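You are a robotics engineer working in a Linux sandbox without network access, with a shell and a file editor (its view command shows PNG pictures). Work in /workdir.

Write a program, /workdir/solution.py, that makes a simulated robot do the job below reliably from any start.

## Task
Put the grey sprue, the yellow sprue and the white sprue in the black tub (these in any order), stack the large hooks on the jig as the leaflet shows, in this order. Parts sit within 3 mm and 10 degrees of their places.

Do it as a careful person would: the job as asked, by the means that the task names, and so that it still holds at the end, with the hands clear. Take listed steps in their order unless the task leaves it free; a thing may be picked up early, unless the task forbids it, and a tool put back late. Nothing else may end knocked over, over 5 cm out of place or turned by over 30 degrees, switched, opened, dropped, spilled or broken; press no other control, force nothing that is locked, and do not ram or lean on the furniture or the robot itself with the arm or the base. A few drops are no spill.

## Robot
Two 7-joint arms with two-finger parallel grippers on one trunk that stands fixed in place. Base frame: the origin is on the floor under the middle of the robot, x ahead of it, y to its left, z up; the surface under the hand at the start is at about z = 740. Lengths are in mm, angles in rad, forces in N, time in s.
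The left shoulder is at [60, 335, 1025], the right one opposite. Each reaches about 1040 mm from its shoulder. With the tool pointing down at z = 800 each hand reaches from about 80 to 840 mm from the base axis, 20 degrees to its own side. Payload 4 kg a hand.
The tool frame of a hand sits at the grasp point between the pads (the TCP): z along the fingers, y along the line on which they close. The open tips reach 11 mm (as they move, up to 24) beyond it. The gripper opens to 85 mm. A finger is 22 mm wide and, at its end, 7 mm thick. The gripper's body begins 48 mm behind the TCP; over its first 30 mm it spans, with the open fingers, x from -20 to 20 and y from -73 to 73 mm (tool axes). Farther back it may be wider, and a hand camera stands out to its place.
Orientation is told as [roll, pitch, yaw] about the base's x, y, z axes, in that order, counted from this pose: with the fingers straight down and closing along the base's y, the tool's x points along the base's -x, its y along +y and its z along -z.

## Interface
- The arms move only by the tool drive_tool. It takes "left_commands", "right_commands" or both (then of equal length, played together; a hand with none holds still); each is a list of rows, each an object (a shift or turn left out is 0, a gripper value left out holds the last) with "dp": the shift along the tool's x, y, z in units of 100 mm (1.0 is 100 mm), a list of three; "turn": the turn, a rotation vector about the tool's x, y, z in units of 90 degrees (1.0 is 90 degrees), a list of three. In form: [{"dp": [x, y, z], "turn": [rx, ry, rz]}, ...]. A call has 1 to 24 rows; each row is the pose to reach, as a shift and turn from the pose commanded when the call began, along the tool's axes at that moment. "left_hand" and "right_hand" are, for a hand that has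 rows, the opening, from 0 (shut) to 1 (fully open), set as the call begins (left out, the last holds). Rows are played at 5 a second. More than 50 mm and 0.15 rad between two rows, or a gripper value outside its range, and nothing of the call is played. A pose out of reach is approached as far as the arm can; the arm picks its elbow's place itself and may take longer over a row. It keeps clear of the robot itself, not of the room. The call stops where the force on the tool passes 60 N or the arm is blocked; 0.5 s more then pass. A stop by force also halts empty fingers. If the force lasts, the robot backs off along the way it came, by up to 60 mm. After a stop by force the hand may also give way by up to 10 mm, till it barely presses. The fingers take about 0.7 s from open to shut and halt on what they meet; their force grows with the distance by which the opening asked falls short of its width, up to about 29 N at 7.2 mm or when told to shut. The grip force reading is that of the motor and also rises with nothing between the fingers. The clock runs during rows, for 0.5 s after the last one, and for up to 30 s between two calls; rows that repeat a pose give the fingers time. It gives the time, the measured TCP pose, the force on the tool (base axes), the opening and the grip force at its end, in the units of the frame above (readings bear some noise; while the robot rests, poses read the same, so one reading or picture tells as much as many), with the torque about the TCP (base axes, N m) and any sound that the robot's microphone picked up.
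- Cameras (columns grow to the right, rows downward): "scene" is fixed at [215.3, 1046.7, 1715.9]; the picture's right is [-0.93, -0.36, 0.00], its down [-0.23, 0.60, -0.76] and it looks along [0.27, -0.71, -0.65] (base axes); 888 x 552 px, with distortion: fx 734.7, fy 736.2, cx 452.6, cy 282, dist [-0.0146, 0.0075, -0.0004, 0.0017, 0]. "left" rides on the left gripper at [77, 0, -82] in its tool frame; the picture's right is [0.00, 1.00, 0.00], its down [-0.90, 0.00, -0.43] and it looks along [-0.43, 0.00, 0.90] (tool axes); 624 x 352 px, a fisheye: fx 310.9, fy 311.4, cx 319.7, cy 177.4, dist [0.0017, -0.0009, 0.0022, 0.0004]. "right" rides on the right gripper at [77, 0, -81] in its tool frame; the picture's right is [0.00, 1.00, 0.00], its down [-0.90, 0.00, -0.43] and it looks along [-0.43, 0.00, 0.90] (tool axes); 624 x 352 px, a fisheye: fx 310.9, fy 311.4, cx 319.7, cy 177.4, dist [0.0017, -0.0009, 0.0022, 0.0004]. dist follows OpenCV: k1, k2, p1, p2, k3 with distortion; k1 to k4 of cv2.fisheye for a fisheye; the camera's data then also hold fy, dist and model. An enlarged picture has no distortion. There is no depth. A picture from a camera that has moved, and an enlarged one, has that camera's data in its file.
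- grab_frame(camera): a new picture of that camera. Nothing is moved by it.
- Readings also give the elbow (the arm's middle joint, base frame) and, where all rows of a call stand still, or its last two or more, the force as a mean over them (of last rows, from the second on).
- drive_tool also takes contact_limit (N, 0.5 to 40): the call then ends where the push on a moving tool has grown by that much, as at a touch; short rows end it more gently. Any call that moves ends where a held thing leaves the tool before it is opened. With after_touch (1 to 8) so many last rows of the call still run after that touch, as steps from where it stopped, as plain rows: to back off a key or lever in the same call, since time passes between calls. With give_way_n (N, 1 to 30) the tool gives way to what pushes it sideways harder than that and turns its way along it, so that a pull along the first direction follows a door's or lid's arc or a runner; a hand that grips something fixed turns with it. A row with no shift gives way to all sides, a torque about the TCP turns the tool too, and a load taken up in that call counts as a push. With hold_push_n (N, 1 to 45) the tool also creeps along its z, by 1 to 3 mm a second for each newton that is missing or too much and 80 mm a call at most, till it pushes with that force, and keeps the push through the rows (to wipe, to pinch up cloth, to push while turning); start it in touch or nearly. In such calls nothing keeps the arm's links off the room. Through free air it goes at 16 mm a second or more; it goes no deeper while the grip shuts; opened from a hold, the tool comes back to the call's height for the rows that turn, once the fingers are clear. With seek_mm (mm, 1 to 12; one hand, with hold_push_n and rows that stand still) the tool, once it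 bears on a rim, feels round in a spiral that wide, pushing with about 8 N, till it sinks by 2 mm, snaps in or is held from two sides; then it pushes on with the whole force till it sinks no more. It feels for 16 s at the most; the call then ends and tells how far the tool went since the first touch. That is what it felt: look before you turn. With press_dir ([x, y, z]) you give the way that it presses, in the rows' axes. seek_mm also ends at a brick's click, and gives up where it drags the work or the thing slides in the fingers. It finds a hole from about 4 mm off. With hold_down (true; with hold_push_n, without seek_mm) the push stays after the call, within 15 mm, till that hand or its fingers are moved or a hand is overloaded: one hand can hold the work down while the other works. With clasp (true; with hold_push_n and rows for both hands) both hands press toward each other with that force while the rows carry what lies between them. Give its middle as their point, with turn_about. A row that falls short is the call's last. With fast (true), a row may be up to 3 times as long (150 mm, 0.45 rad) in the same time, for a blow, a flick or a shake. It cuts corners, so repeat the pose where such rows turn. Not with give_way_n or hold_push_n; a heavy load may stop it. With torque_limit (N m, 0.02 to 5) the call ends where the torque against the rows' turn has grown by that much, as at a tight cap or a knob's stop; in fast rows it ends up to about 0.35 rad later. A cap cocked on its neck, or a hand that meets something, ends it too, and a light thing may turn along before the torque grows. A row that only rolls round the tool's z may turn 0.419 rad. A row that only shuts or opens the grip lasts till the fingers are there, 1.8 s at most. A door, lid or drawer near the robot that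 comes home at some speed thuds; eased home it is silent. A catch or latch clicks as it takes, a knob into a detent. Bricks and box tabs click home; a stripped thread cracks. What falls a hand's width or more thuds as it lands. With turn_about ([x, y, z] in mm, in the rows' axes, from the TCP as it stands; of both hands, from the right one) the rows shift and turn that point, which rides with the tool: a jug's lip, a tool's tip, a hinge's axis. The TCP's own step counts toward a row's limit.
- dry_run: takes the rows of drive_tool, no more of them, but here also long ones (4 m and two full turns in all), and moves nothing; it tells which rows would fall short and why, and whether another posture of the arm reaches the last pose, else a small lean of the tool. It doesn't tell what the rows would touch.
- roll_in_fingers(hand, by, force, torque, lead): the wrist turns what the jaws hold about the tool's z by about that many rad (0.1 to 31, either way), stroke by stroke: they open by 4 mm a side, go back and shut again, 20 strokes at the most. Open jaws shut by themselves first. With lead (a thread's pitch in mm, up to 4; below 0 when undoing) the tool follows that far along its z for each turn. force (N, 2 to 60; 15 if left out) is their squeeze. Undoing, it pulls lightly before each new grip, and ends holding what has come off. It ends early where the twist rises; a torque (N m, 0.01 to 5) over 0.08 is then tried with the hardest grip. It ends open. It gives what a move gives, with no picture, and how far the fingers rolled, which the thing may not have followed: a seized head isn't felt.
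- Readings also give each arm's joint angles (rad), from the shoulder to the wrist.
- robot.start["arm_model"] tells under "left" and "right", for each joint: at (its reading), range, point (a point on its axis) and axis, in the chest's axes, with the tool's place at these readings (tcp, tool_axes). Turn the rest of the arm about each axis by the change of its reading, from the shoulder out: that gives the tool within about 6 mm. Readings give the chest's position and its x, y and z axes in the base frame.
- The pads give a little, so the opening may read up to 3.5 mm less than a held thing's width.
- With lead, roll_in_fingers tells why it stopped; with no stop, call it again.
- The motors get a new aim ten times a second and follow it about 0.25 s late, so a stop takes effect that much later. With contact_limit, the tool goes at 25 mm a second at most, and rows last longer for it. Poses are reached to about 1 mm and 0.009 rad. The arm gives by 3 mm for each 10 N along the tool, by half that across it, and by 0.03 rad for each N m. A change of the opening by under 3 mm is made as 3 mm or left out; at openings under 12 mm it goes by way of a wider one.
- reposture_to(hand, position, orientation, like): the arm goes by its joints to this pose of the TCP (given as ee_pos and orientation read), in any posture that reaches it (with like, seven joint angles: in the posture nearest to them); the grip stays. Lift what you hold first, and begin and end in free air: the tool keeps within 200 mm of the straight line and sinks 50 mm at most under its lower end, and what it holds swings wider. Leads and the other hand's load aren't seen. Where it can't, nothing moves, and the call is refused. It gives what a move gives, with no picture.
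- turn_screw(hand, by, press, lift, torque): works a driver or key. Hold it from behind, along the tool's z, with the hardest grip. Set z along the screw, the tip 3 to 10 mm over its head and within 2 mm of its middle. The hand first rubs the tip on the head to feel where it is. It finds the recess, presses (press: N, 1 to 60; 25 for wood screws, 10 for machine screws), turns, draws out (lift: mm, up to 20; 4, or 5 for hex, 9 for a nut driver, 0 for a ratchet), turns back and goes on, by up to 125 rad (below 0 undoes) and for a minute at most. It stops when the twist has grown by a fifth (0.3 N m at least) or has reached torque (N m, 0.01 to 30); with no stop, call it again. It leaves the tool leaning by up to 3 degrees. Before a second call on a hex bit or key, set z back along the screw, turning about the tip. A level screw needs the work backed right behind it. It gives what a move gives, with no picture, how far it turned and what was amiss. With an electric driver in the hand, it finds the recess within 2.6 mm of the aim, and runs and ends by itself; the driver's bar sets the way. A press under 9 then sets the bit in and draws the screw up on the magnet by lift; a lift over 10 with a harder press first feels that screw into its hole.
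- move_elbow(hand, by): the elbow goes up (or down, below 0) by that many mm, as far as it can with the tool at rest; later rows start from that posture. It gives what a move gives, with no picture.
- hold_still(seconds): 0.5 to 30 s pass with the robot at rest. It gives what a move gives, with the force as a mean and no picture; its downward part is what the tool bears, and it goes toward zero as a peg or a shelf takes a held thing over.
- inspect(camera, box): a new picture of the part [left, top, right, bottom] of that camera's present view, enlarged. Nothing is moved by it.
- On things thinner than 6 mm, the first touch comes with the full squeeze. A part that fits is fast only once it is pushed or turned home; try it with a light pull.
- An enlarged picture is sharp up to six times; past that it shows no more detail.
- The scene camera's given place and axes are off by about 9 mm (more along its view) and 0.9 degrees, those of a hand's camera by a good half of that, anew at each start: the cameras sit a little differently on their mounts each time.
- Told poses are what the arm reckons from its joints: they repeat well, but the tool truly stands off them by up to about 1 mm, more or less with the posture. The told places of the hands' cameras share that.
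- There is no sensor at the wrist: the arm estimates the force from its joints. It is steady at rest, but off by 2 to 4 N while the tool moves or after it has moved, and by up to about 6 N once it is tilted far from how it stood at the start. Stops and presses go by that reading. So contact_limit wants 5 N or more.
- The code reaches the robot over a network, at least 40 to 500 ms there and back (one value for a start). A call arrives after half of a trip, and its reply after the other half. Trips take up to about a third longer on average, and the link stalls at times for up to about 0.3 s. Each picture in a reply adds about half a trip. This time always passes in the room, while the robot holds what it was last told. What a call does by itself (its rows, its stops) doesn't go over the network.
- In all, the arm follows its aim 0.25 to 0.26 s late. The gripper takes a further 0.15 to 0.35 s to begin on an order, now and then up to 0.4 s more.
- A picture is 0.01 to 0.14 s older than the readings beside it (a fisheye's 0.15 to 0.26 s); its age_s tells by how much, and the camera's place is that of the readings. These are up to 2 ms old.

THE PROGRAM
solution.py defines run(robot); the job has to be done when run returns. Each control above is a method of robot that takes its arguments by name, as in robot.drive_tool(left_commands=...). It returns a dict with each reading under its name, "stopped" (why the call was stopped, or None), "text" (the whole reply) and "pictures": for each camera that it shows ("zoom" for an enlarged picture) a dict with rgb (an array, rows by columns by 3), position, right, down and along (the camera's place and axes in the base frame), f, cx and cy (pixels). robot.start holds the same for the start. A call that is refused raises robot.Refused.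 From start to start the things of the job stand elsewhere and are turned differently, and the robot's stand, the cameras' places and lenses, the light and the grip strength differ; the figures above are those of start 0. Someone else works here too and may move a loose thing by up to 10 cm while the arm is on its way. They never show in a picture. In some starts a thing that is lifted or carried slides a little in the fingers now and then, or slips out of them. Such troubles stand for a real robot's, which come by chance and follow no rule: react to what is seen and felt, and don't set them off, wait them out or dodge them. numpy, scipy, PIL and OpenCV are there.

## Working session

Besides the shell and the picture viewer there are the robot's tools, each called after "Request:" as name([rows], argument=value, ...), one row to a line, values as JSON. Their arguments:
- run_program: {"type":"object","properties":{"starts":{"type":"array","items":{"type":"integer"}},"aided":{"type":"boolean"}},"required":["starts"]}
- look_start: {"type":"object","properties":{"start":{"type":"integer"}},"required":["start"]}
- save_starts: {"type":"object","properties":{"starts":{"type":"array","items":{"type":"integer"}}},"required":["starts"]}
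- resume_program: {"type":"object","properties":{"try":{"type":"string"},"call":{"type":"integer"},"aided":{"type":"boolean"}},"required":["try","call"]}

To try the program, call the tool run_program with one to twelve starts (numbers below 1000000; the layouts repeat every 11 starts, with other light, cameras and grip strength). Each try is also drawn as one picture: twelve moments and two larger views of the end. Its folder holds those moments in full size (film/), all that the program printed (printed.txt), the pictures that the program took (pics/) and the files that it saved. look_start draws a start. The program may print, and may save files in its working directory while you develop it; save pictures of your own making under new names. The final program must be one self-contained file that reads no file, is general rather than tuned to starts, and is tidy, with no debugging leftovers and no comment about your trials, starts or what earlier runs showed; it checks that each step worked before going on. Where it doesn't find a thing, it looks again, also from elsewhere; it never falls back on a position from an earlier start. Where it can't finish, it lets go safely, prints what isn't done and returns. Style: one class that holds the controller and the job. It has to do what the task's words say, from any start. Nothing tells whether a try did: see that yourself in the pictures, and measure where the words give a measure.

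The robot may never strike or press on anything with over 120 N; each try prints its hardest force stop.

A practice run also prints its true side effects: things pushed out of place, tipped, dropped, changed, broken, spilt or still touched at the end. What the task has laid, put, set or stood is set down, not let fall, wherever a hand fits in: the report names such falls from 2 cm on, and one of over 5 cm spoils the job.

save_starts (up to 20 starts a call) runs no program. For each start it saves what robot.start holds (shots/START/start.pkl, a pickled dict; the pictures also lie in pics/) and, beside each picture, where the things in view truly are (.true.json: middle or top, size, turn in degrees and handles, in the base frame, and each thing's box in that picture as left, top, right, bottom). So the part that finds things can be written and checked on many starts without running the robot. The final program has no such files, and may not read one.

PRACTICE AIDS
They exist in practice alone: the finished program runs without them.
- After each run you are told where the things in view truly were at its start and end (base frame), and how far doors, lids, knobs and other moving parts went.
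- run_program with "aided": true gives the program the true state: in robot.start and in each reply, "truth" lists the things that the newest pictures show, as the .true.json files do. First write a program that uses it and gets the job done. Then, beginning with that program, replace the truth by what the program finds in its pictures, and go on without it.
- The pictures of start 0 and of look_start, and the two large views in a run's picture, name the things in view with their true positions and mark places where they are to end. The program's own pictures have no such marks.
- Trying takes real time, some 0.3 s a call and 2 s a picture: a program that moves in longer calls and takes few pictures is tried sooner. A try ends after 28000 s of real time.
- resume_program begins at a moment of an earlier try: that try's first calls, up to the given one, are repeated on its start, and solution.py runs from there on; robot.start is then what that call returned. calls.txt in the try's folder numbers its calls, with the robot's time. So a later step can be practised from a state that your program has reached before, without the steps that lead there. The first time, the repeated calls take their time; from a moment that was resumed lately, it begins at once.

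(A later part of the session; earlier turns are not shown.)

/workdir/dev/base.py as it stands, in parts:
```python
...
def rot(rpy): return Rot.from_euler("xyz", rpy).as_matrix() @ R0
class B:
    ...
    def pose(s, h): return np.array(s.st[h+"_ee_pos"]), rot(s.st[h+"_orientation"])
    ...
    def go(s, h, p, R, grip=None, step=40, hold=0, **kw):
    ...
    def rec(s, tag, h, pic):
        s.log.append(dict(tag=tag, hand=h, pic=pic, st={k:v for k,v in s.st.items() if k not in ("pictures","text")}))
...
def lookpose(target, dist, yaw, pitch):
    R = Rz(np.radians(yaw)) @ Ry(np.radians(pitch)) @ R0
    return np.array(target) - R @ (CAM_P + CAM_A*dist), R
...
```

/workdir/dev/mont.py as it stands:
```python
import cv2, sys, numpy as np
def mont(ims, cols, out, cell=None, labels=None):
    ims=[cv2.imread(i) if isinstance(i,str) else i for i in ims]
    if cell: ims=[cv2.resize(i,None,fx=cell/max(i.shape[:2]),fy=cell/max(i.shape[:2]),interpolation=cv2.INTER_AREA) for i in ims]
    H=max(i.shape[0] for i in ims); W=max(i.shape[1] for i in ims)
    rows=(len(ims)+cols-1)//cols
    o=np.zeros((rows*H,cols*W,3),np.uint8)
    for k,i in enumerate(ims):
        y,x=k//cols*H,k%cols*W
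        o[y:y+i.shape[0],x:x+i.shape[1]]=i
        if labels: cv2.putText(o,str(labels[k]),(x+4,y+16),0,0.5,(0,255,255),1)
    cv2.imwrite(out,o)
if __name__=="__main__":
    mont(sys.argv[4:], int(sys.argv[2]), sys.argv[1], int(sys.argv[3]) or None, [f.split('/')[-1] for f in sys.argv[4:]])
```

View /tmp/a.png

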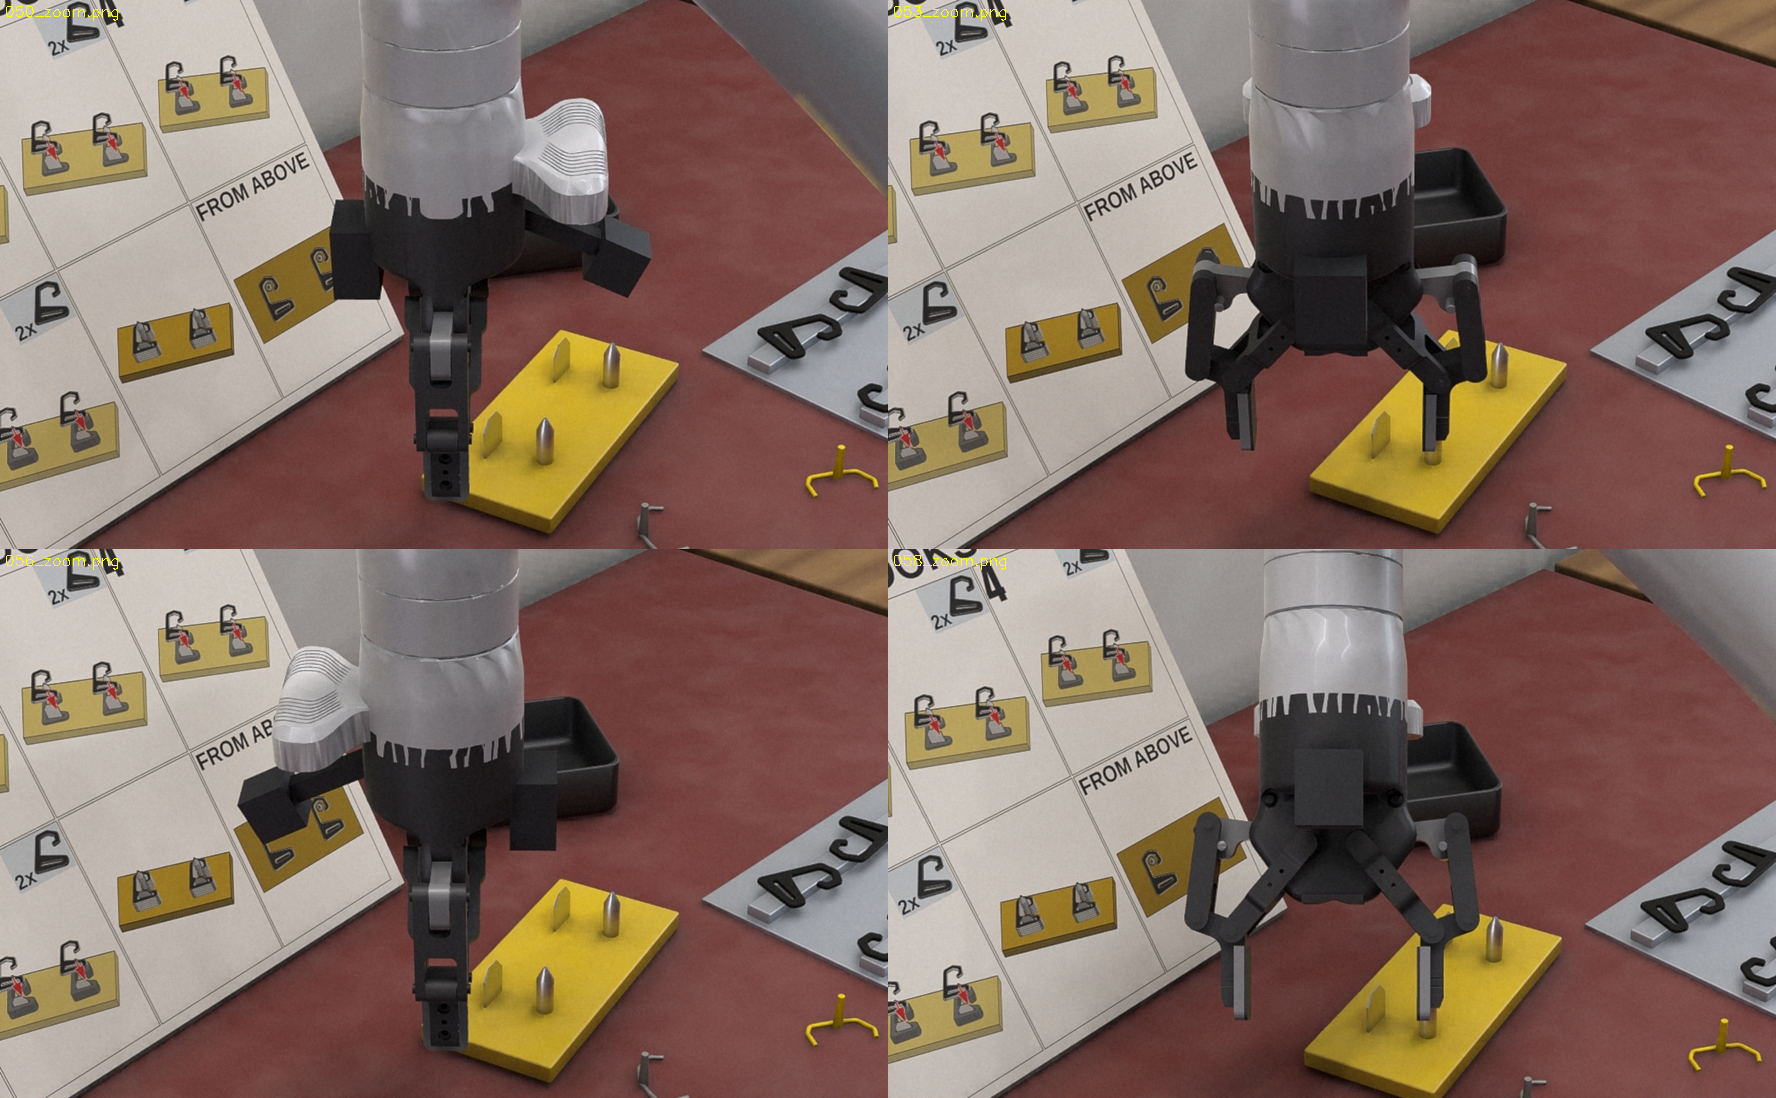

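Request:
run_program(starts=[4], aided=true)

```text
start 4: the program ran to its end; ended at 42 s after 28 calls; force stops 0; side effects: none; picture: runs/006_start4/film.png
truly, at the start (base frame, mm): grey sprue middle [546.0, 138.0, 751.0], turned -29.0 degrees; black tub top [837.0, -50.0, 744.0], turned -124.0 degrees; yellow sprue middle [493.0, 30.0, 751.0], turned -126.0 degrees; white sprue middle [706.0, 370.0, 751.0], turned -158.0 degrees; counting jig middle [651.0, 105.0, 762.0], turned 104.0 degrees; large hook middle [487.0, 456.0, 753.0], turned -121.0 degrees; large hook middle [454.0, 377.0, 753.0], turned 177.0 degrees; large hook middle [426.0, 309.0, 753.0], turned 86.0 degrees; large hook middle [522.0, 273.0, 753.0], turned -107.0 degrees; large hook middle [534.0, 365.0, 753.0], turned 73.0 degrees; large hook middle [515.0, -59.0, 753.0], turned -14.0 degrees; large hook middle [513.0, -141.0, 753.0], turned -7.0 degrees; large hook middle [512.0, -226.0, 753.0], turned -23.0 degrees; large hook middle [589.0, -73.0, 753.0], turned 157.0 degrees; large hook middle [597.0, -143.0, 753.0], turned 6.0 degrees; cooling board middle [499.0, 372.0, 746.0], turned -107.0 degrees
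truly, at the end (base frame, mm): grey sprue middle [546.0, 138.0, 751.0], turned -29.0 degrees; black tub top [837.0, -50.0, 744.0], turned -124.0 degrees; yellow sprue middle [493.0, 30.0, 751.0], turned -126.0 degrees; white sprue middle [706.0, 370.0, 751.0], turned -158.0 degrees; counting jig middle [651.0, 105.0, 762.0], turned 104.0 degrees; large hook middle [487.0, 456.0, 753.0], turned -121.0 degrees; large hook middle [454.0, 377.0, 753.0], turned 177.0 degrees; large hook middle [426.0, 310.0, 753.0], turned 86.0 degrees; large hook middle [522.0, 273.0, 753.0], turned -107.0 degrees; large hook middle [534.0, 365.0, 753.0], turned 73.0 degrees; large hook middle [515.0, -59.0, 753.0], turned -14.0 degrees; large hook middle [513.0, -141.0, 753.0], turned -7.0 degrees; large hook middle [512.0, -226.0, 753.0], turned -23.0 degrees; large hook middle [589.0, -73.0, 753.0], turned 157.0 degrees; large hook middle [597.0, -143.0, 753.0], turned 6.0 degrees; cooling board middle [499.0, 372.0, 746.0], turned -107.0 degrees
45, 0.058, 1.143, 2.784] 85.0 [-1.7, 1.7, 1.5]
 [600. 240. 950.] [ 0.1 -0.4 -0.3] [4. 3. 2.] None 5.2 [0.6, 0.2, 0.3]
 [600. 240. 830.] [-0.5  0.2  0.2] [-0.  3.  1.] None 6.8 [1.1, -1.4, 1.7]
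over [600. 240. 790.] [-0.4  0.2 -0.1] [-0.  3.  0.] None 8.4 [0.5, 1.0, 0.2]
touch 1.00 w 85.0 [600. 240. 740.] [ 0.6 -0.3 11. ] [-0.  2.  0.] stopped in row 12 (left hand): the force on the tool changed by as much as was asked; the commanded pose now lies on the row's line, as far along as the tool got 11.6 [-0.7, 0.6, 2.5]
    [600.6, 239.8, 751.0] [-0.9, 0.7, 1.7] 85.0
over [600. 240. 790.] [-1.   0.1  0.1] [0. 0. 0.] None 14.5 [-0.1, 0.6, -0.3]
touch 0.79 w 67.1 [600. 240. 740.] [-0.4  0.5 17.1] [0. 0. 0.] stopped in row 10 (left hand): the force on the tool changed by as much as was asked; the commanded pose now lies on the row's line, as far along as the tool got 17.3 [-0.1, 0.1, 1.1]
    [599.6, 240.5, 757.1] [-0.2, 0.1, 1.0] 67.1
over [600. 240. 790.] [-0.4 -0.4  0.1] [0. 0. 0.] None 20.2 [-0.3, -0.9, 0.6]
touch 0.65 w 55.4 [600. 240. 740.] [-0.1 -0.7 20.1] [0. 0. 0.] stopped in row 9 (left hand): the force on the tool changed by as much as was asked; the commanded pose now lies on the row's line, as far along as the tool got 22.9 [-0.2, 0.6, 0.9]
    [599.9, 239.5, 760.1] [-0.6, 0.4, 0.6] 55.4
over [600. 240. 790.] [-0.3 -0.1 -0.3] [0. 0. 0.] None 25.7 [0.4, -1.0, 0.2]
touch 0.46 w 39.4 [600. 240. 740.] [-0.6 -0.2 22.7] [0. 0. 0.] stopped in row 9 (left hand): the force on the tool changed by as much as was asked; the commanded pose now lies on the row's line, as far along as the tool got 28.3 [0.8, -0.6, 1.9]
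    [599.5, 240.0, 762.7] [1.0, -0.7, 1.3] 39.4
over [600. 240. 790.] [0.2 0.1 0. ] [0. 0. 0.] None 31.2 [-0.9, -1.1, 0.5]
touch 0.20 w 17.2 [600. 240. 740.] [ 0.5 -0.6 24.5] [0. 0. 0.] stopped in row 9 (left hand): the force on the tool changed by as much as was asked; the commanded pose now lies on the row's line, as far along as the tool got 33.8 [-1.2, -0.9, 0.2]
    [600.6, 239.5, 764.5] [-0.8, -1.0, -0.4] 17.2
over [600. 240. 790.] [-0.6  0.5 -0.3] [0. 0. 0.] None 36.7 [-0.7, 0.9, -0.2]
touch 0.00 w 0.0 [600. 240. 740.] [ 0.   0.4 24. ] [0. 0. 0.] stopped in row 8 (left hand): the force on the tool changed by as much as was asked; the commanded pose now lies on the row's line, as far along as the tool got 39.2 [-0.6, 0.5, 0.3]
    [600.1, 240.6, 764.0] [-0.1, 0.7, 0.0] 0.0
 [600. 240. 790.] [-0.4  0.5  0.3] [0. 0. 0.] None 42.1 [-0.4, 0.0, 1.3]
```

```bash
cd /workdir; cat > dev/e5.py <<'EOF'
def run(robot):
    import io, contextlib
    b = B(robot)
    truth = {}
    def note(r):
        for t in r.get("truth", []): truth[(t["name"], tuple(np.round(np.array(t.get("centre", t.get("top")))/10)))] = t
    note(robot.start)
    def to(h, p, R):
        with contextlib.redirect_stdout(io.StringIO()): r = b.go(h, p, R)
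        e = np.linalg.norm(b.pose(h)[0]-p)
        if e > 4 or r["stopped"]: print(h, np.round(p), round(e), r["stopped"], r[h+"_joint angles"])
    def z(h, box, tag):
        r = robot.inspect(camera=h, box=box); note(r); b.rec(tag, h, r["pictures"]["zoom"])
    to("right", [330,-480,1020], rot([0,0,-np.pi/2]))
    for h, s, ys in (("left",1,(60,330)),("right",-1,(-30,-300))):
        for y in ys:
            to(h, [600,y,1020], rot([0,0,s*np.pi/2]))
            z(h, [85,60,555,290], "wide")
            z(h, [90,20,340,270], "half"); z(h, [300,20,550,270], "half")
        to(h, [330,s*480,1020], rot([0,0,s*np.pi/2]))
    seen=set()
    for t in list(truth.values()):
        if "sprue" in t["name"] and t["name"] not in seen:
            seen.add(t["name"]); c = np.array(t["centre"]); h, s = ("left",1) if c[1] > 0 else ("right",-1)
            d = c[:2]-[60,335*s]; az = np.degrees(np.arctan2(d[1],d[0]))
            to(h, [*(c[:2]-d/np.linalg.norm(d)*100), 950], rot([0,0,np.radians(az+s*90)]))
            for yaw, pitch in ((az+s*60,-12),(az+s*170,12)):
                to(h, *lookpose(c, 200, yaw, pitch)); z(h, [240,105,400,250], t["name"])
            to(h, [*(c[:2]-d/np.linalg.norm(d)*100), 950], rot([0,0,np.radians(az+s*90)]))
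            to(h, [330,s*480,1020], rot([0,0,s*np.pi/2]))
    pickle.dump((b.log, list(truth.values())), open("log.pkl", "wb"))
EOF
cat dev/base.py dev/e5.py > solution.py
```

```text
(no output)
```

Request:
run_program(starts=[11,12,13,14,15,16,17,18,19,20,21], aided=true)

```text
start 11: the program ran to its end; ended at 70 s after 40 calls; force stops 0; side effects: none; picture: runs/007_start11/film.png
truly, at the start (base frame, mm): grey sprue middle [807.0, 214.0, 751.0], turned 92.0 degrees; black tub top [848.0, -240.0, 744.0], turned -121.0 degrees; yellow sprue middle [420.0, -29.0, 751.0], turned 178.0 degrees; white sprue middle [510.0, 103.0, 751.0], turned 168.0 degrees; counting jig middle [697.0, 26.0, 762.0], turned -47.0 degrees; large hook middle [599.0, 359.0, 753.0], turned -87.0 degrees; large hook middle [616.0, 275.0, 753.0], turned -149.0 degrees; large hook middle [631.0, 203.0, 753.0], turned 120.0 degrees; large hook middle [730.0, 227.0, 753.0], turned -73.0 degrees; large hook middle [689.0, 310.0, 753.0], turned 107.0 degrees; large hook middle [547.0, -122.0, 753.0], turned -14.0 degrees; large hook middle [545.0, -204.0, 753.0], turned -6.0 degrees; large hook middle [546.0, -289.0, 753.0], turned -23.0 degrees; large hook middle [621.0, -136.0, 753.0], turned 158.0 degrees; large hook middle [630.0, -205.0, 753.0], turned 7.0 degrees; cooling board middle [656.0, 296.0, 746.0], turned -73.0 degrees
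truly, at the end (base frame, mm): grey sprue middle [807.0, 214.0, 751.0], turned 92.0 degrees; black tub top [848.0, -240.0, 744.0], turned -121.0 degrees; yellow sprue middle [420.0, -29.0, 751.0], turned 178.0 degrees; white sprue middle [510.0, 103.0, 751.0], turned 168.0 degrees; counting jig middle [697.0, 26.0, 762.0], turned -47.0 degrees; large hook middle [599.0, 359.0, 753.0], turned -87.0 degrees; large hook middle [616.0, 275.0, 753.0], turned -149.0 degrees; large hook middle [631.0, 203.0, 753.0], turned 120.0 degrees; large hook middle [730.0, 227.0, 753.0], turned -73.0 degrees; large hook middle [689.0, 310.0, 753.0], turned 107.0 degrees; large hook middle [547.0, -122.0, 753.0], turned -14.0 degrees; large hook middle [545.0, -204.0, 753.0], turned -6.0 degrees; large hook middle [546.0, -289.0, 753.0], turned -23.0 degrees; large hook middle [621.0, -136.0, 753.0], turned 158.0 degrees; large hook middle [630.0, -205.0, 753.0], turned 7.0 degrees

start 12: the program ran to its end; ended at 68 s after 40 calls; force stops 0; side effects: none; picture: runs/007_start12/film.png
truly, at the start (base frame, mm): grey sprue middle [415.0, 99.0, 751.0], turned 39.0 degrees; black tub top [774.0, -239.0, 744.0], turned -91.0 degrees; yellow sprue middle [537.0, -7.0, 751.0], turned -111.0 degrees; white sprue middle [713.0, 354.0, 751.0], turned 3.0 degrees; counting jig middle [673.0, 6.0, 762.0], turned 124.0 degrees; large hook middle [509.0, 343.0, 753.0], turned -103.0 degrees; large hook middle [502.0, 257.0, 753.0], turned -165.0 degrees; large hook middle [497.0, 184.0, 753.0], turned 104.0 degrees; large hook middle [600.0, 180.0, 753.0], turned -89.0 degrees; large hook middle [582.0, 271.0, 753.0], turned 91.0 degrees; large hook middle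 [445.0, -120.0, 753.0], turned -43.0 degrees; large hook middle [403.0, -191.0, 753.0], turned -35.0 degrees; large hook middle [362.0, -265.0, 753.0], turned -52.0 degrees; large hook middle [502.0, -167.0, 753.0], turned 129.0 degrees; large hook middle [476.0, -232.0, 753.0], turned -22.0 degrees; cooling board middle [432.0, -216.0, 746.0], turned -120.0 degrees
truly, at the end (base frame, mm): grey sprue middle [415.0, 99.0, 751.0], turned 39.0 degrees; black tub top [774.0, -239.0, 744.0], turned -91.0 degrees; yellow sprue middle [537.0, -7.0, 751.0], turned -111.0 degrees; white sprue middle [713.0, 354.0, 751.0], turned 3.0 degrees; counting jig middle [673.0, 6.0, 762.0], turned 124.0 degrees; large hook middle [509.0, 343.0, 753.0], turned -103.0 degrees; large hook middle [502.0, 257.0, 753.0], turned -165.0 degrees; large hook middle [497.0, 184.0, 753.0], turned 104.0 degrees; large hook middle [600.0, 180.0, 753.0], turned -89.0 degrees; large hook middle [582.0, 271.0, 753.0], turned 91.0 degrees; large hook middle [445.0, -120.0, 753.0], turned -43.0 degrees; large hook middle [403.0, -191.0, 753.0], turned -35.0 degrees; large hook middle [362.0, -265.0, 753.0], turned -52.0 degrees; large hook middle [502.0, -167.0, 753.0], turned 129.0 degrees; large hook middle [476.0, -232.0, 753.0], turned -22.0 degrees; cooling board middle [432.0, -216.0, 746.0], turned -120.0 degrees

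start 13: the program ran to its end; ended at 67 s after 40 calls; force stops 0; side effects: none; picture: runs/007_start13/film.png
truly, at the start (base frame, mm): grey sprue middle [707.0, 97.0, 751.0], turned 63.0 degrees; black tub top [797.0, -91.0, 744.0], turned -91.0 degrees; yellow sprue middle [448.0, 159.0, 751.0], turned 72.0 degrees; white sprue middle [707.0, 285.0, 751.0], turned -91.0 degrees; counting jig middle [605.0, 165.0, 762.0], turned -90.0 degrees; large hook middle [486.0, 540.0, 753.0], turned -97.0 degrees; large hook middle [488.0, 453.0, 753.0], turned -159.0 degrees; large hook middle [490.0, 381.0, 753.0], turned 110.0 degrees; large hook middle [592.0, 387.0, 753.0], turned -83.0 degrees; large hook middle [566.0, 475.0, 753.0], turned 97.0 degrees; large hook middle [518.0, -48.0, 753.0], turned -9.0 degrees; large hook middle [523.0, -130.0, 753.0], turned -1.0 degrees; large hook middle [530.0, -214.0, 753.0], turned -18.0 degrees; large hook middle [592.0, -55.0, 753.0], turned 162.0 degrees; large hook middle [607.0, -123.0, 753.0], turned 12.0 degrees; cooling board middle [561.0, -135.0, 746.0], turned -86.0 degrees
truly, at the end (base frame, mm): grey sprue middle [707.0, 97.0, 751.0], turned 63.0 degrees; black tub top [797.0, -91.0, 744.0], turned -91.0 degrees; yellow sprue middle [448.0, 159.0, 751.0], turned 72.0 degrees; white sprue middle [707.0, 285.0, 751.0], turned -91.0 degrees; counting jig middle [605.0, 165.0, 762.0], turned -90.0 degrees; large hook middle [486.0, 540.0, 753.0], turned -97.0 degrees; large hook middle [488.0, 453.0, 753.0], turned -159.0 degrees; large hook middle [490.0, 381.0, 753.0], turned 110.0 degrees; large hook middle [592.0, 387.0, 753.0], turned -83.0 degrees; large hook middle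 [566.0, 475.0, 753.0], turned 97.0 degrees; large hook middle [518.0, -48.0, 753.0], turned -9.0 degrees; large hook middle [523.0, -130.0, 753.0], turned -1.0 degrees; large hook middle [530.0, -214.0, 753.0], turned -18.0 degrees; large hook middle [592.0, -55.0, 753.0], turned 162.0 degrees; large hook middle [607.0, -123.0, 753.0], turned 12.0 degrees; cooling board middle [531.0, 467.0, 746.0], turned -83.0 degrees

start 14: the program ran to its end; ended at 66 s after 40 calls; force stops 0; side effects: none; picture: runs/007_start14/film.png
truly, at the start (base frame, mm): grey sprue middle [504.0, 203.0, 751.0], turned 43.0 degrees; black tub top [769.0, -216.0, 744.0], turned -87.0 degrees; yellow sprue middle [445.0, 1.0, 751.0], turned 147.0 degrees; white sprue middle [828.0, 208.0, 751.0], turned -69.0 degrees; counting jig middle [746.0, 67.0, 762.0], turned 23.0 degrees; large hook middle [604.0, 414.0, 753.0], turned -96.0 degrees; large hook middle [607.0, 328.0, 753.0], turned -158.0 degrees; large hook middle [611.0, 256.0, 753.0], turned 111.0 degrees; large hook middle [713.0, 263.0, 753.0], turned -82.0 degrees; large hook middle [685.0, 351.0, 753.0], turned 98.0 degrees; large hook middle [534.0, -149.0, 753.0], turned -2.0 degrees; large hook middle [549.0, -230.0, 753.0], turned 6.0 degrees; large hook middle [567.0, -313.0, 753.0], turned -11.0 degrees; large hook middle [609.0, -147.0, 753.0], turned 170.0 degrees; large hook middle [631.0, -213.0, 753.0], turned 19.0 degrees; cooling board middle [588.0, -230.0, 746.0], turned -79.0 degrees
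truly, at the end (base frame, mm): grey sprue middle [504.0, 203.0, 751.0], turned 43.0 degrees; black tub top [769.0, -216.0, 744.0], turned -87.0 degrees; yellow sprue middle [445.0, 1.0, 751.0], turned 147.0 degrees; white sprue middle [828.0, 208.0, 751.0], turned -69.0 degrees; counting jig middle [746.0, 67.0, 762.0], turned 23.0 degrees; large hook middle [604.0, 414.0, 753.0], turned -96.0 degrees; large hook middle [607.0, 328.0, 753.0], turned -158.0 degrees; large hook middle [611.0, 256.0, 753.0], turned 111.0 degrees; large hook middle [713.0, 263.0, 753.0], turned -82.0 degrees; large hook middle [685.0, 351.0, 753.0], turned 98.0 degrees; large hook middle [534.0, -149.0, 753.0], turned -2.0 degrees; large hook middle [549.0, -230.0, 753.0], turned 6.0 degrees; large hook middle [567.0, -313.0, 753.0], turned -11.0 degrees; large hook middle [609.0, -147.0, 753.0], turned 170.0 degrees; large hook middle [631.0, -213.0, 753.0], turned 19.0 degrees; cooling board middle [651.0, 343.0, 746.0], turned -82.0 degrees
left [809. 185. 846.] 28 None [0.25, 1.354, 0.038, 0.04, 0.126, 1.674, 1.927]
left [817. 212. 849.] 29 None [0.223, 1.36, 0.386, 0.021, -0.283, 1.681, 1.534]

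start 15: the program ran to its end; ended at 65 s after 40 calls; force stops 0; side effects: none; picture: runs/007_start15/film.png
truly, at the start (base frame, mm): grey sprue middle [546.0, 138.0, 751.0], turned -29.0 degrees; black tub top [837.0, -50.0, 744.0], turned -124.0 degrees; yellow sprue middle [493.0, 30.0, 751.0], turned -126.0 degrees; white sprue middle [706.0, 370.0, 751.0], turned -158.0 degrees; counting jig middle [651.0, 105.0, 762.0], turned 104.0 degrees; large hook middle [487.0, 456.0, 753.0], turned -121.0 degrees; large hook middle [454.0, 377.0, 753.0], turned 177.0 degrees; large hook middle [426.0, 309.0, 753.0], turned 86.0 degrees; large hook middle [522.0, 273.0, 753.0], turned -107.0 degrees; large hook middle [534.0, 365.0, 753.0], turned 73.0 degrees; large hook middle [515.0, -59.0, 753.0], turned -14.0 degrees; large hook middle [513.0, -141.0, 753.0], turned -7.0 degrees; large hook middle [512.0, -226.0, 753.0], turned -23.0 degrees; large hook middle [589.0, -73.0, 753.0], turned 157.0 degrees; large hook middle [597.0, -143.0, 753.0], turned 6.0 degrees; cooling board middle [551.0, -150.0, 746.0], turned -91.0 degrees
truly, at the end (base frame, mm): grey sprue middle [546.0, 138.0, 751.0], turned -29.0 degrees; black tub top [837.0, -50.0, 744.0], turned -124.0 degrees; yellow sprue middle [493.0, 30.0, 751.0], turned -126.0 degrees; white sprue middle [706.0, 370.0, 751.0], turned -158.0 degrees; counting jig middle [651.0, 105.0, 762.0], turned 104.0 degrees; large hook middle [487.0, 456.0, 753.0], turned -121.0 degrees; large hook middle [454.0, 377.0, 753.0], turned 177.0 degrees; large hook middle [426.0, 309.0, 753.0], turned 86.0 degrees; large hook middle [522.0, 273.0, 753.0], turned -107.0 degrees; large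 hook middle [534.0, 365.0, 753.0], turned 73.0 degrees; large hook middle [515.0, -59.0, 753.0], turned -14.0 degrees; large hook middle [513.0, -141.0, 753.0], turned -7.0 degrees; large hook middle [512.0, -226.0, 753.0], turned -23.0 degrees; large hook middle [589.0, -73.0, 753.0], turned 157.0 degrees; large hook middle [597.0, -143.0, 753.0], turned 6.0 degrees; cooling board middle [499.0, 372.0, 746.0], turned -107.0 degrees

start 16: the program ran to its end; ended at 73 s after 40 calls; force stops 0; side effects: none; picture: runs/007_start16/film.png
truly, at the start (base frame, mm): grey sprue middle [731.0, 114.0, 751.0], turned -140.0 degrees; black tub top [798.0, -142.0, 744.0], turned -99.0 degrees; yellow sprue middle [449.0, -118.0, 751.0], turned 153.0 degrees; white sprue middle [687.0, 249.0, 751.0], turned 60.0 degrees; counting jig middle [514.0, 179.0, 762.0], turned 170.0 degrees; large hook middle [500.0, 470.0, 753.0], turned -95.0 degrees; large hook middle [504.0, 384.0, 753.0], turned -157.0 degrees; large hook middle [509.0, 312.0, 753.0], turned 112.0 degrees; large hook middle [611.0, 321.0, 753.0], turned -81.0 degrees; large hook middle [581.0, 409.0, 753.0], turned 99.0 degrees; large hook middle [542.0, -29.0, 753.0], turned -14.0 degrees; large hook middle [540.0, -111.0, 753.0], turned -6.0 degrees; large hook middle [541.0, -196.0, 753.0], turned -23.0 degrees; large hook middle [615.0, -42.0, 753.0], turned 158.0 degrees; large hook middle [624.0, -111.0, 753.0], turned 7.0 degrees; cooling board middle [578.0, -119.0, 746.0], turned -91.0 degrees
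truly, at the end (base frame, mm): grey sprue middle [731.0, 114.0, 751.0], turned -140.0 degrees; black tub top [798.0, -142.0, 744.0], turned -99.0 degrees; yellow sprue middle [449.0, -118.0, 751.0], turned 153.0 degrees; white sprue middle [687.0, 249.0, 751.0], turned 60.0 degrees; counting jig middle [514.0, 179.0, 762.0], turned 170.0 degrees; large hook middle [500.0, 470.0, 753.0], turned -95.0 degrees; large hook middle [504.0, 384.0, 753.0], turned -157.0 degrees; large hook middle [509.0, 312.0, 753.0], turned 112.0 degrees; large hook middle [611.0, 321.0, 753.0], turned -81.0 degrees; large hook middle [581.0, 409.0, 753.0], turned 99.0 degrees; large hook middle [542.0, -29.0, 753.0], turned -14.0 degrees; large hook middle [540.0, -111.0, 753.0], turned -6.0 degrees; large hook middle [541.0, -196.0, 753.0], turned -23.0 degrees; large hook middle [615.0, -42.0, 753.0], turned 158.0 degrees; large hook middle [624.0, -111.0, 753.0], turned 7.0 degrees; cooling board middle [547.0, 400.0, 746.0], turned -81.0 degrees

start 17: the program ran to its end; ended at 73 s after 40 calls; force stops 0; side effects: none; picture: runs/007_start17/film.png
truly, at the start (base frame, mm): grey sprue middle [596.0, 79.0, 751.0], turned -148.0 degrees; black tub top [747.0, -209.0, 744.0], turned -91.0 degrees; yellow sprue middle [583.0, 142.0, 751.0], turned -126.0 degrees; white sprue middle [694.0, 90.0, 751.0], turned -4.0 degrees; counting jig middle [401.0, 188.0, 762.0], turned -92.0 degrees; large hook middle [581.0, 443.0, 753.0], turned -119.0 degrees; large hook middle [551.0, 363.0, 753.0], turned 179.0 degrees; large hook middle [526.0, 294.0, 753.0], turned 88.0 degrees; large hook middle [623.0, 262.0, 753.0], turned -105.0 degrees; large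 hook middle [631.0, 354.0, 753.0], turned 75.0 degrees; large hook middle [535.0, -9.0, 753.0], turned -20.0 degrees; large hook middle [524.0, -91.0, 753.0], turned -12.0 degrees; large hook middle [516.0, -175.0, 753.0], turned -29.0 degrees; large hook middle [607.0, -31.0, 753.0], turned 152.0 degrees; large hook middle [608.0, -100.0, 753.0], turned 1.0 degrees; cooling board middle [562.0, -103.0, 746.0], turned -97.0 degrees
truly, at the end (base frame, mm): grey sprue middle [596.0, 79.0, 751.0], turned -148.0 degrees; black tub top [747.0, -209.0, 744.0], turned -91.0 degrees; yellow sprue middle [583.0, 142.0, 751.0], turned -126.0 degrees; white sprue middle [694.0, 90.0, 751.0], turned -4.0 degrees; counting jig middle [401.0, 188.0, 762.0], turned -92.0 degrees; large hook middle [581.0, 443.0, 753.0], turned -119.0 degrees; large hook middle [551.0, 363.0, 753.0], turned 179.0 degrees; large hook middle [526.0, 294.0, 753.0], turned 88.0 degrees; large hook middle [623.0, 262.0, 753.0], turned -105.0 degrees; large hook middle [631.0, 354.0, 753.0], turned 75.0 degrees; large hook middle [535.0, -9.0, 753.0], turned -20.0 degrees; large hook middle [524.0, -91.0, 753.0], turned -12.0 degrees; large hook middle [516.0, -175.0, 753.0], turned -29.0 degrees; large hook middle [607.0, -31.0, 753.0], turned 152.0 degrees; large hook middle [608.0, -100.0, 753.0], turned 1.0 degrees; cooling board middle [596.0, 359.0, 746.0], turned -105.0 degrees
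left [601. 126. 950.] 5 None [0.061, 0.813, -0.667, 1.11, 0.478, 1.37, 1.279]

start 18: the program ran to its end; ended at 68 s after 40 calls; force stops 0; side effects: none; picture: runs/007_start18/film.png
truly, at the start (base frame, mm): grey sprue middle [671.0, 362.0, 751.0], turned -69.0 degrees; black tub top [697.0, -136.0, 744.0], turned 117.0 degrees; yellow sprue middle [520.0, -62.0, 751.0], turned 41.0 degrees; white sprue middle [722.0, 31.0, 751.0], turned 20.0 degrees; counting jig middle [449.0, 66.0, 762.0], turned -173.0 degrees; large hook middle [463.0, 358.0, 753.0], turned -113.0 degrees; large hook middle [441.0, 275.0, 753.0], turned -175.0 degrees; large hook middle [424.0, 204.0, 753.0], turned 95.0 degrees; large hook middle [524.0, 183.0, 753.0], turned -99.0 degrees; large hook middle [522.0, 275.0, 753.0], turned 82.0 degrees; large hook middle [414.0, -187.0, 753.0], turned 2.0 degrees; large hook middle [434.0, -267.0, 753.0], turned 10.0 degrees; large hook middle [458.0, -348.0, 753.0], turned -7.0 degrees; large hook middle [488.0, -180.0, 753.0], turned 173.0 degrees; large hook middle [515.0, -245.0, 753.0], turned 23.0 degrees; cooling board middle [473.0, -264.0, 746.0], turned -75.0 degrees
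truly, at the end (base frame, mm): grey sprue middle [671.0, 362.0, 751.0], turned -69.0 degrees; black tub top [697.0, -136.0, 744.0], turned 117.0 degrees; yellow sprue middle [520.0, -62.0, 751.0], turned 41.0 degrees; white sprue middle [722.0, 31.0, 751.0], turned 20.0 degrees; counting jig middle [449.0, 66.0, 762.0], turned -173.0 degrees; large hook middle [463.0, 358.0, 753.0], turned -113.0 degrees; large hook middle [441.0, 275.0, 753.0], turned -175.0 degrees; large hook middle [424.0, 204.0, 753.0], turned 95.0 degrees; large hook middle [524.0, 183.0, 753.0], turned -99.0 degrees; large hook middle [522.0, 275.0, 753.0], turned 82.0 degrees; large hook middle [414.0, -187.0, 753.0], turned 2.0 degrees; large hook middle [434.0, -267.0, 753.0], turned 10.0 degrees; large hook middle [458.0, -348.0, 753.0], turned -7.0 degrees; large hook middle [488.0, -180.0, 753.0], turned 173.0 degrees; large hook middle [515.0, -245.0, 753.0], turned 23.0 degrees; cooling board middle [487.0, 276.0, 746.0], turned -99.0 degrees

start 19: the program ran to its end; ended at 77 s after 40 calls; force stops 0; side effects: none; picture: runs/007_start19/film.png
truly, at the start (base frame, mm): grey sprue middle [769.0, 384.0, 751.0], turned -125.0 degrees; black tub top [781.0, -158.0, 744.0], turned -102.0 degrees; yellow sprue middle [789.0, 288.0, 751.0], turned 101.0 degrees; white sprue middle [464.0, 438.0, 751.0], turned 119.0 degrees; counting jig middle [759.0, 113.0, 762.0], turned 94.0 degrees; large hook middle [588.0, 466.0, 753.0], turned -104.0 degrees; large hook middle [580.0, 381.0, 753.0], turned -166.0 degrees; large hook middle [574.0, 308.0, 753.0], turned 103.0 degrees; large hook middle [676.0, 302.0, 753.0], turned -90.0 degrees; large hook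 middle [660.0, 393.0, 753.0], turned 90.0 degrees; large hook middle [571.0, -26.0, 753.0], turned -13.0 degrees; large hook middle [569.0, -108.0, 753.0], turned -6.0 degrees; large hook middle [571.0, -193.0, 753.0], turned -22.0 degrees; large hook middle [644.0, -38.0, 753.0], turned 158.0 degrees; large hook middle [653.0, -107.0, 753.0], turned 7.0 degrees; cooling board middle [625.0, 389.0, 746.0], turned -90.0 degrees
truly, at the end (base frame, mm): grey sprue middle [769.0, 384.0, 751.0], turned -125.0 degrees; black tub top [781.0, -158.0, 744.0], turned -102.0 degrees; yellow sprue middle [789.0, 288.0, 751.0], turned 101.0 degrees; white sprue middle [464.0, 438.0, 751.0], turned 119.0 degrees; counting jig middle [759.0, 113.0, 762.0], turned 94.0 degrees; large hook middle [588.0, 466.0, 753.0], turned -104.0 degrees; large hook middle [580.0, 381.0, 753.0], turned -166.0 degrees; large hook middle [574.0, 308.0, 753.0], turned 103.0 degrees; large hook middle [676.0, 302.0, 753.0], turned -90.0 degrees; large hook middle [660.0, 393.0, 753.0], turned 90.0 degrees; large hook middle [571.0, -26.0, 753.0], turned -13.0 degrees; large hook middle [569.0, -108.0, 753.0], turned -6.0 degrees; large hook middle [571.0, -193.0, 753.0], turned -22.0 degrees; large hook middle [644.0, -38.0, 753.0], turned 158.0 degrees; large hook middle [653.0, -107.0, 753.0], turned 7.0 degrees; cooling board middle [625.0, 389.0, 746.0], turned -90.0 degrees

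start 20: the program ran to its end; ended at 62 s after 40 calls; force stops 0; side effects: none; picture: runs/007_start20/film.png
truly, at the start (base frame, mm): grey sprue middle [756.0, 42.0, 751.0], turned -92.0 degrees; black tub top [794.0, -125.0, 744.0], turned -81.0 degrees; yellow sprue middle [505.0, 257.0, 751.0], turned -178.0 degrees; white sprue middle [500.0, 556.0, 751.0], turned 153.0 degrees; counting jig middle [549.0, 90.0, 762.0], turned 129.0 degrees; large hook middle [643.0, 483.0, 753.0], turned -100.0 degrees; large hook middle [640.0, 397.0, 753.0], turned -162.0 degrees; large hook middle [638.0, 325.0, 753.0], turned 107.0 degrees; large hook middle [741.0, 325.0, 753.0], turned -86.0 degrees; large hook middle [719.0, 415.0, 753.0], turned 94.0 degrees; large hook middle [552.0, -82.0, 753.0], turned -12.0 degrees; large hook middle [553.0, -165.0, 753.0], turned -4.0 degrees; large hook middle [556.0, -249.0, 753.0], turned -21.0 degrees; large hook middle [626.0, -93.0, 753.0], turned 160.0 degrees; large hook middle [637.0, -162.0, 753.0], turned 9.0 degrees; cooling board middle [591.0, -171.0, 746.0], turned -89.0 degrees
truly, at the end (base frame, mm): grey sprue middle [756.0, 42.0, 751.0], turned -92.0 degrees; black tub top [794.0, -125.0, 744.0], turned -81.0 degrees; yellow sprue middle [505.0, 257.0, 751.0], turned -178.0 degrees; white sprue middle [500.0, 556.0, 751.0], turned 153.0 degrees; counting jig middle [549.0, 90.0, 762.0], turned 129.0 degrees; large hook middle [643.0, 483.0, 753.0], turned -100.0 degrees; large hook middle [640.0, 397.0, 753.0], turned -162.0 degrees; large hook middle [638.0, 325.0, 753.0], turned 107.0 degrees; large hook middle [741.0, 325.0, 753.0], turned -86.0 degrees; large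 hook middle [719.0, 415.0, 753.0], turned 94.0 degrees; large hook middle [552.0, -82.0, 753.0], turned -12.0 degrees; large hook middle [553.0, -165.0, 753.0], turned -4.0 degrees; large hook middle [556.0, -249.0, 753.0], turned -21.0 degrees; large hook middle [626.0, -93.0, 753.0], turned 160.0 degrees; large hook middle [637.0, -162.0, 753.0], turned 9.0 degrees

start 21: the program ran to its end; ended at 74 s after 40 calls; force stops 0; side effects: none; picture: runs/007_start21/film.png
truly, at the start (base frame, mm): grey sprue middle [429.0, -188.0, 751.0], turned 92.0 degrees; black tub top [885.0, -262.0, 744.0], turned -62.0 degrees; yellow sprue middle [419.0, -92.0, 751.0], turned -39.0 degrees; white sprue middle [544.0, 63.0, 751.0], turned 61.0 degrees; counting jig middle [691.0, -21.0, 762.0], turned -121.0 degrees; large hook middle [485.0, 310.0, 753.0], turned -95.0 degrees; large hook middle [491.0, 225.0, 753.0], turned -156.0 degrees; large hook middle [496.0, 152.0, 753.0], turned 113.0 degrees; large hook middle [598.0, 163.0, 753.0], turned -81.0 degrees; large hook middle [568.0, 250.0, 753.0], turned 100.0 degrees; large hook middle [583.0, -205.0, 753.0], turned -13.0 degrees; large hook middle [582.0, -287.0, 753.0], turned -5.0 degrees; large hook middle [584.0, -372.0, 753.0], turned -22.0 degrees; large hook middle [657.0, -217.0, 753.0], turned 159.0 degrees; large hook middle [666.0, -287.0, 753.0], turned 8.0 degrees; cooling board middle [534.0, 240.0, 746.0], turned -81.0 degrees
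truly, at the end (base frame, mm): grey sprue middle [429.0, -188.0, 751.0], turned 92.0 degrees; black tub top [885.0, -262.0, 744.0], turned -62.0 degrees; yellow sprue middle [419.0, -92.0, 751.0], turned -39.0 degrees; white sprue middle [544.0, 63.0, 751.0], turned 61.0 degrees; counting jig middle [691.0, -21.0, 762.0], turned -121.0 degrees; large hook middle [485.0, 310.0, 753.0], turned -95.0 degrees; large hook middle [491.0, 225.0, 753.0], turned -156.0 degrees; large hook middle [496.0, 152.0, 753.0], turned 113.0 degrees; large hook middle [598.0, 163.0, 753.0], turned -81.0 degrees; large hook middle [568.0, 250.0, 753.0], turned 100.0 degrees; large hook middle [583.0, -205.0, 753.0], turned -13.0 degrees; large hook middle [582.0, -287.0, 753.0], turned -5.0 degrees; large hook middle [584.0, -372.0, 753.0], turned -22.0 degrees; large hook middle [657.0, -217.0, 753.0], turned 159.0 degrees; large hook middle [666.0, -287.0, 753.0], turned 8.0 degrees; cooling board middle [534.0, 240.0, 746.0], turned -81.0 degrees
```

```bash
cd /workdir; df -h /workdir | tail -1; du -sh runs; python3 - <<'EOF'
import pickle,sys,cv2
sys.path.insert(0,'/workdir/dev')
from mont import mont
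ims=[];sp=[]
for s in range(11,22):
    L,T=pickle.load(open(f'runs/007_start{s}/log.pkl','rb'))
    if s in (11,14,17,19): ims+=[l['pic']['rgb'][:,:,::-1] for l in L if l['tag']=='wide']
    sp+=[l['pic']['rgb'][130:-130,130:-130,::-1] for l in L if l['tag']=='grey sprue']
print([ (l['tag'],l['pic']['f'],l['pic']['cx'],l['pic']['cy']) for l in L[:3]])
mont(ims,4,'/tmp/a.png',440); mont(sp,6,'/tmp/b.png',260)
EOF
```

```text
/dev/vda        252G  1.9G   80G   3% /
485M	runs
[('wide', 310.4, 311.2, 315.4), ('half', 568.7, 583.2, 403.2), ('half', 567.8, 39.1, 403.0)]
```

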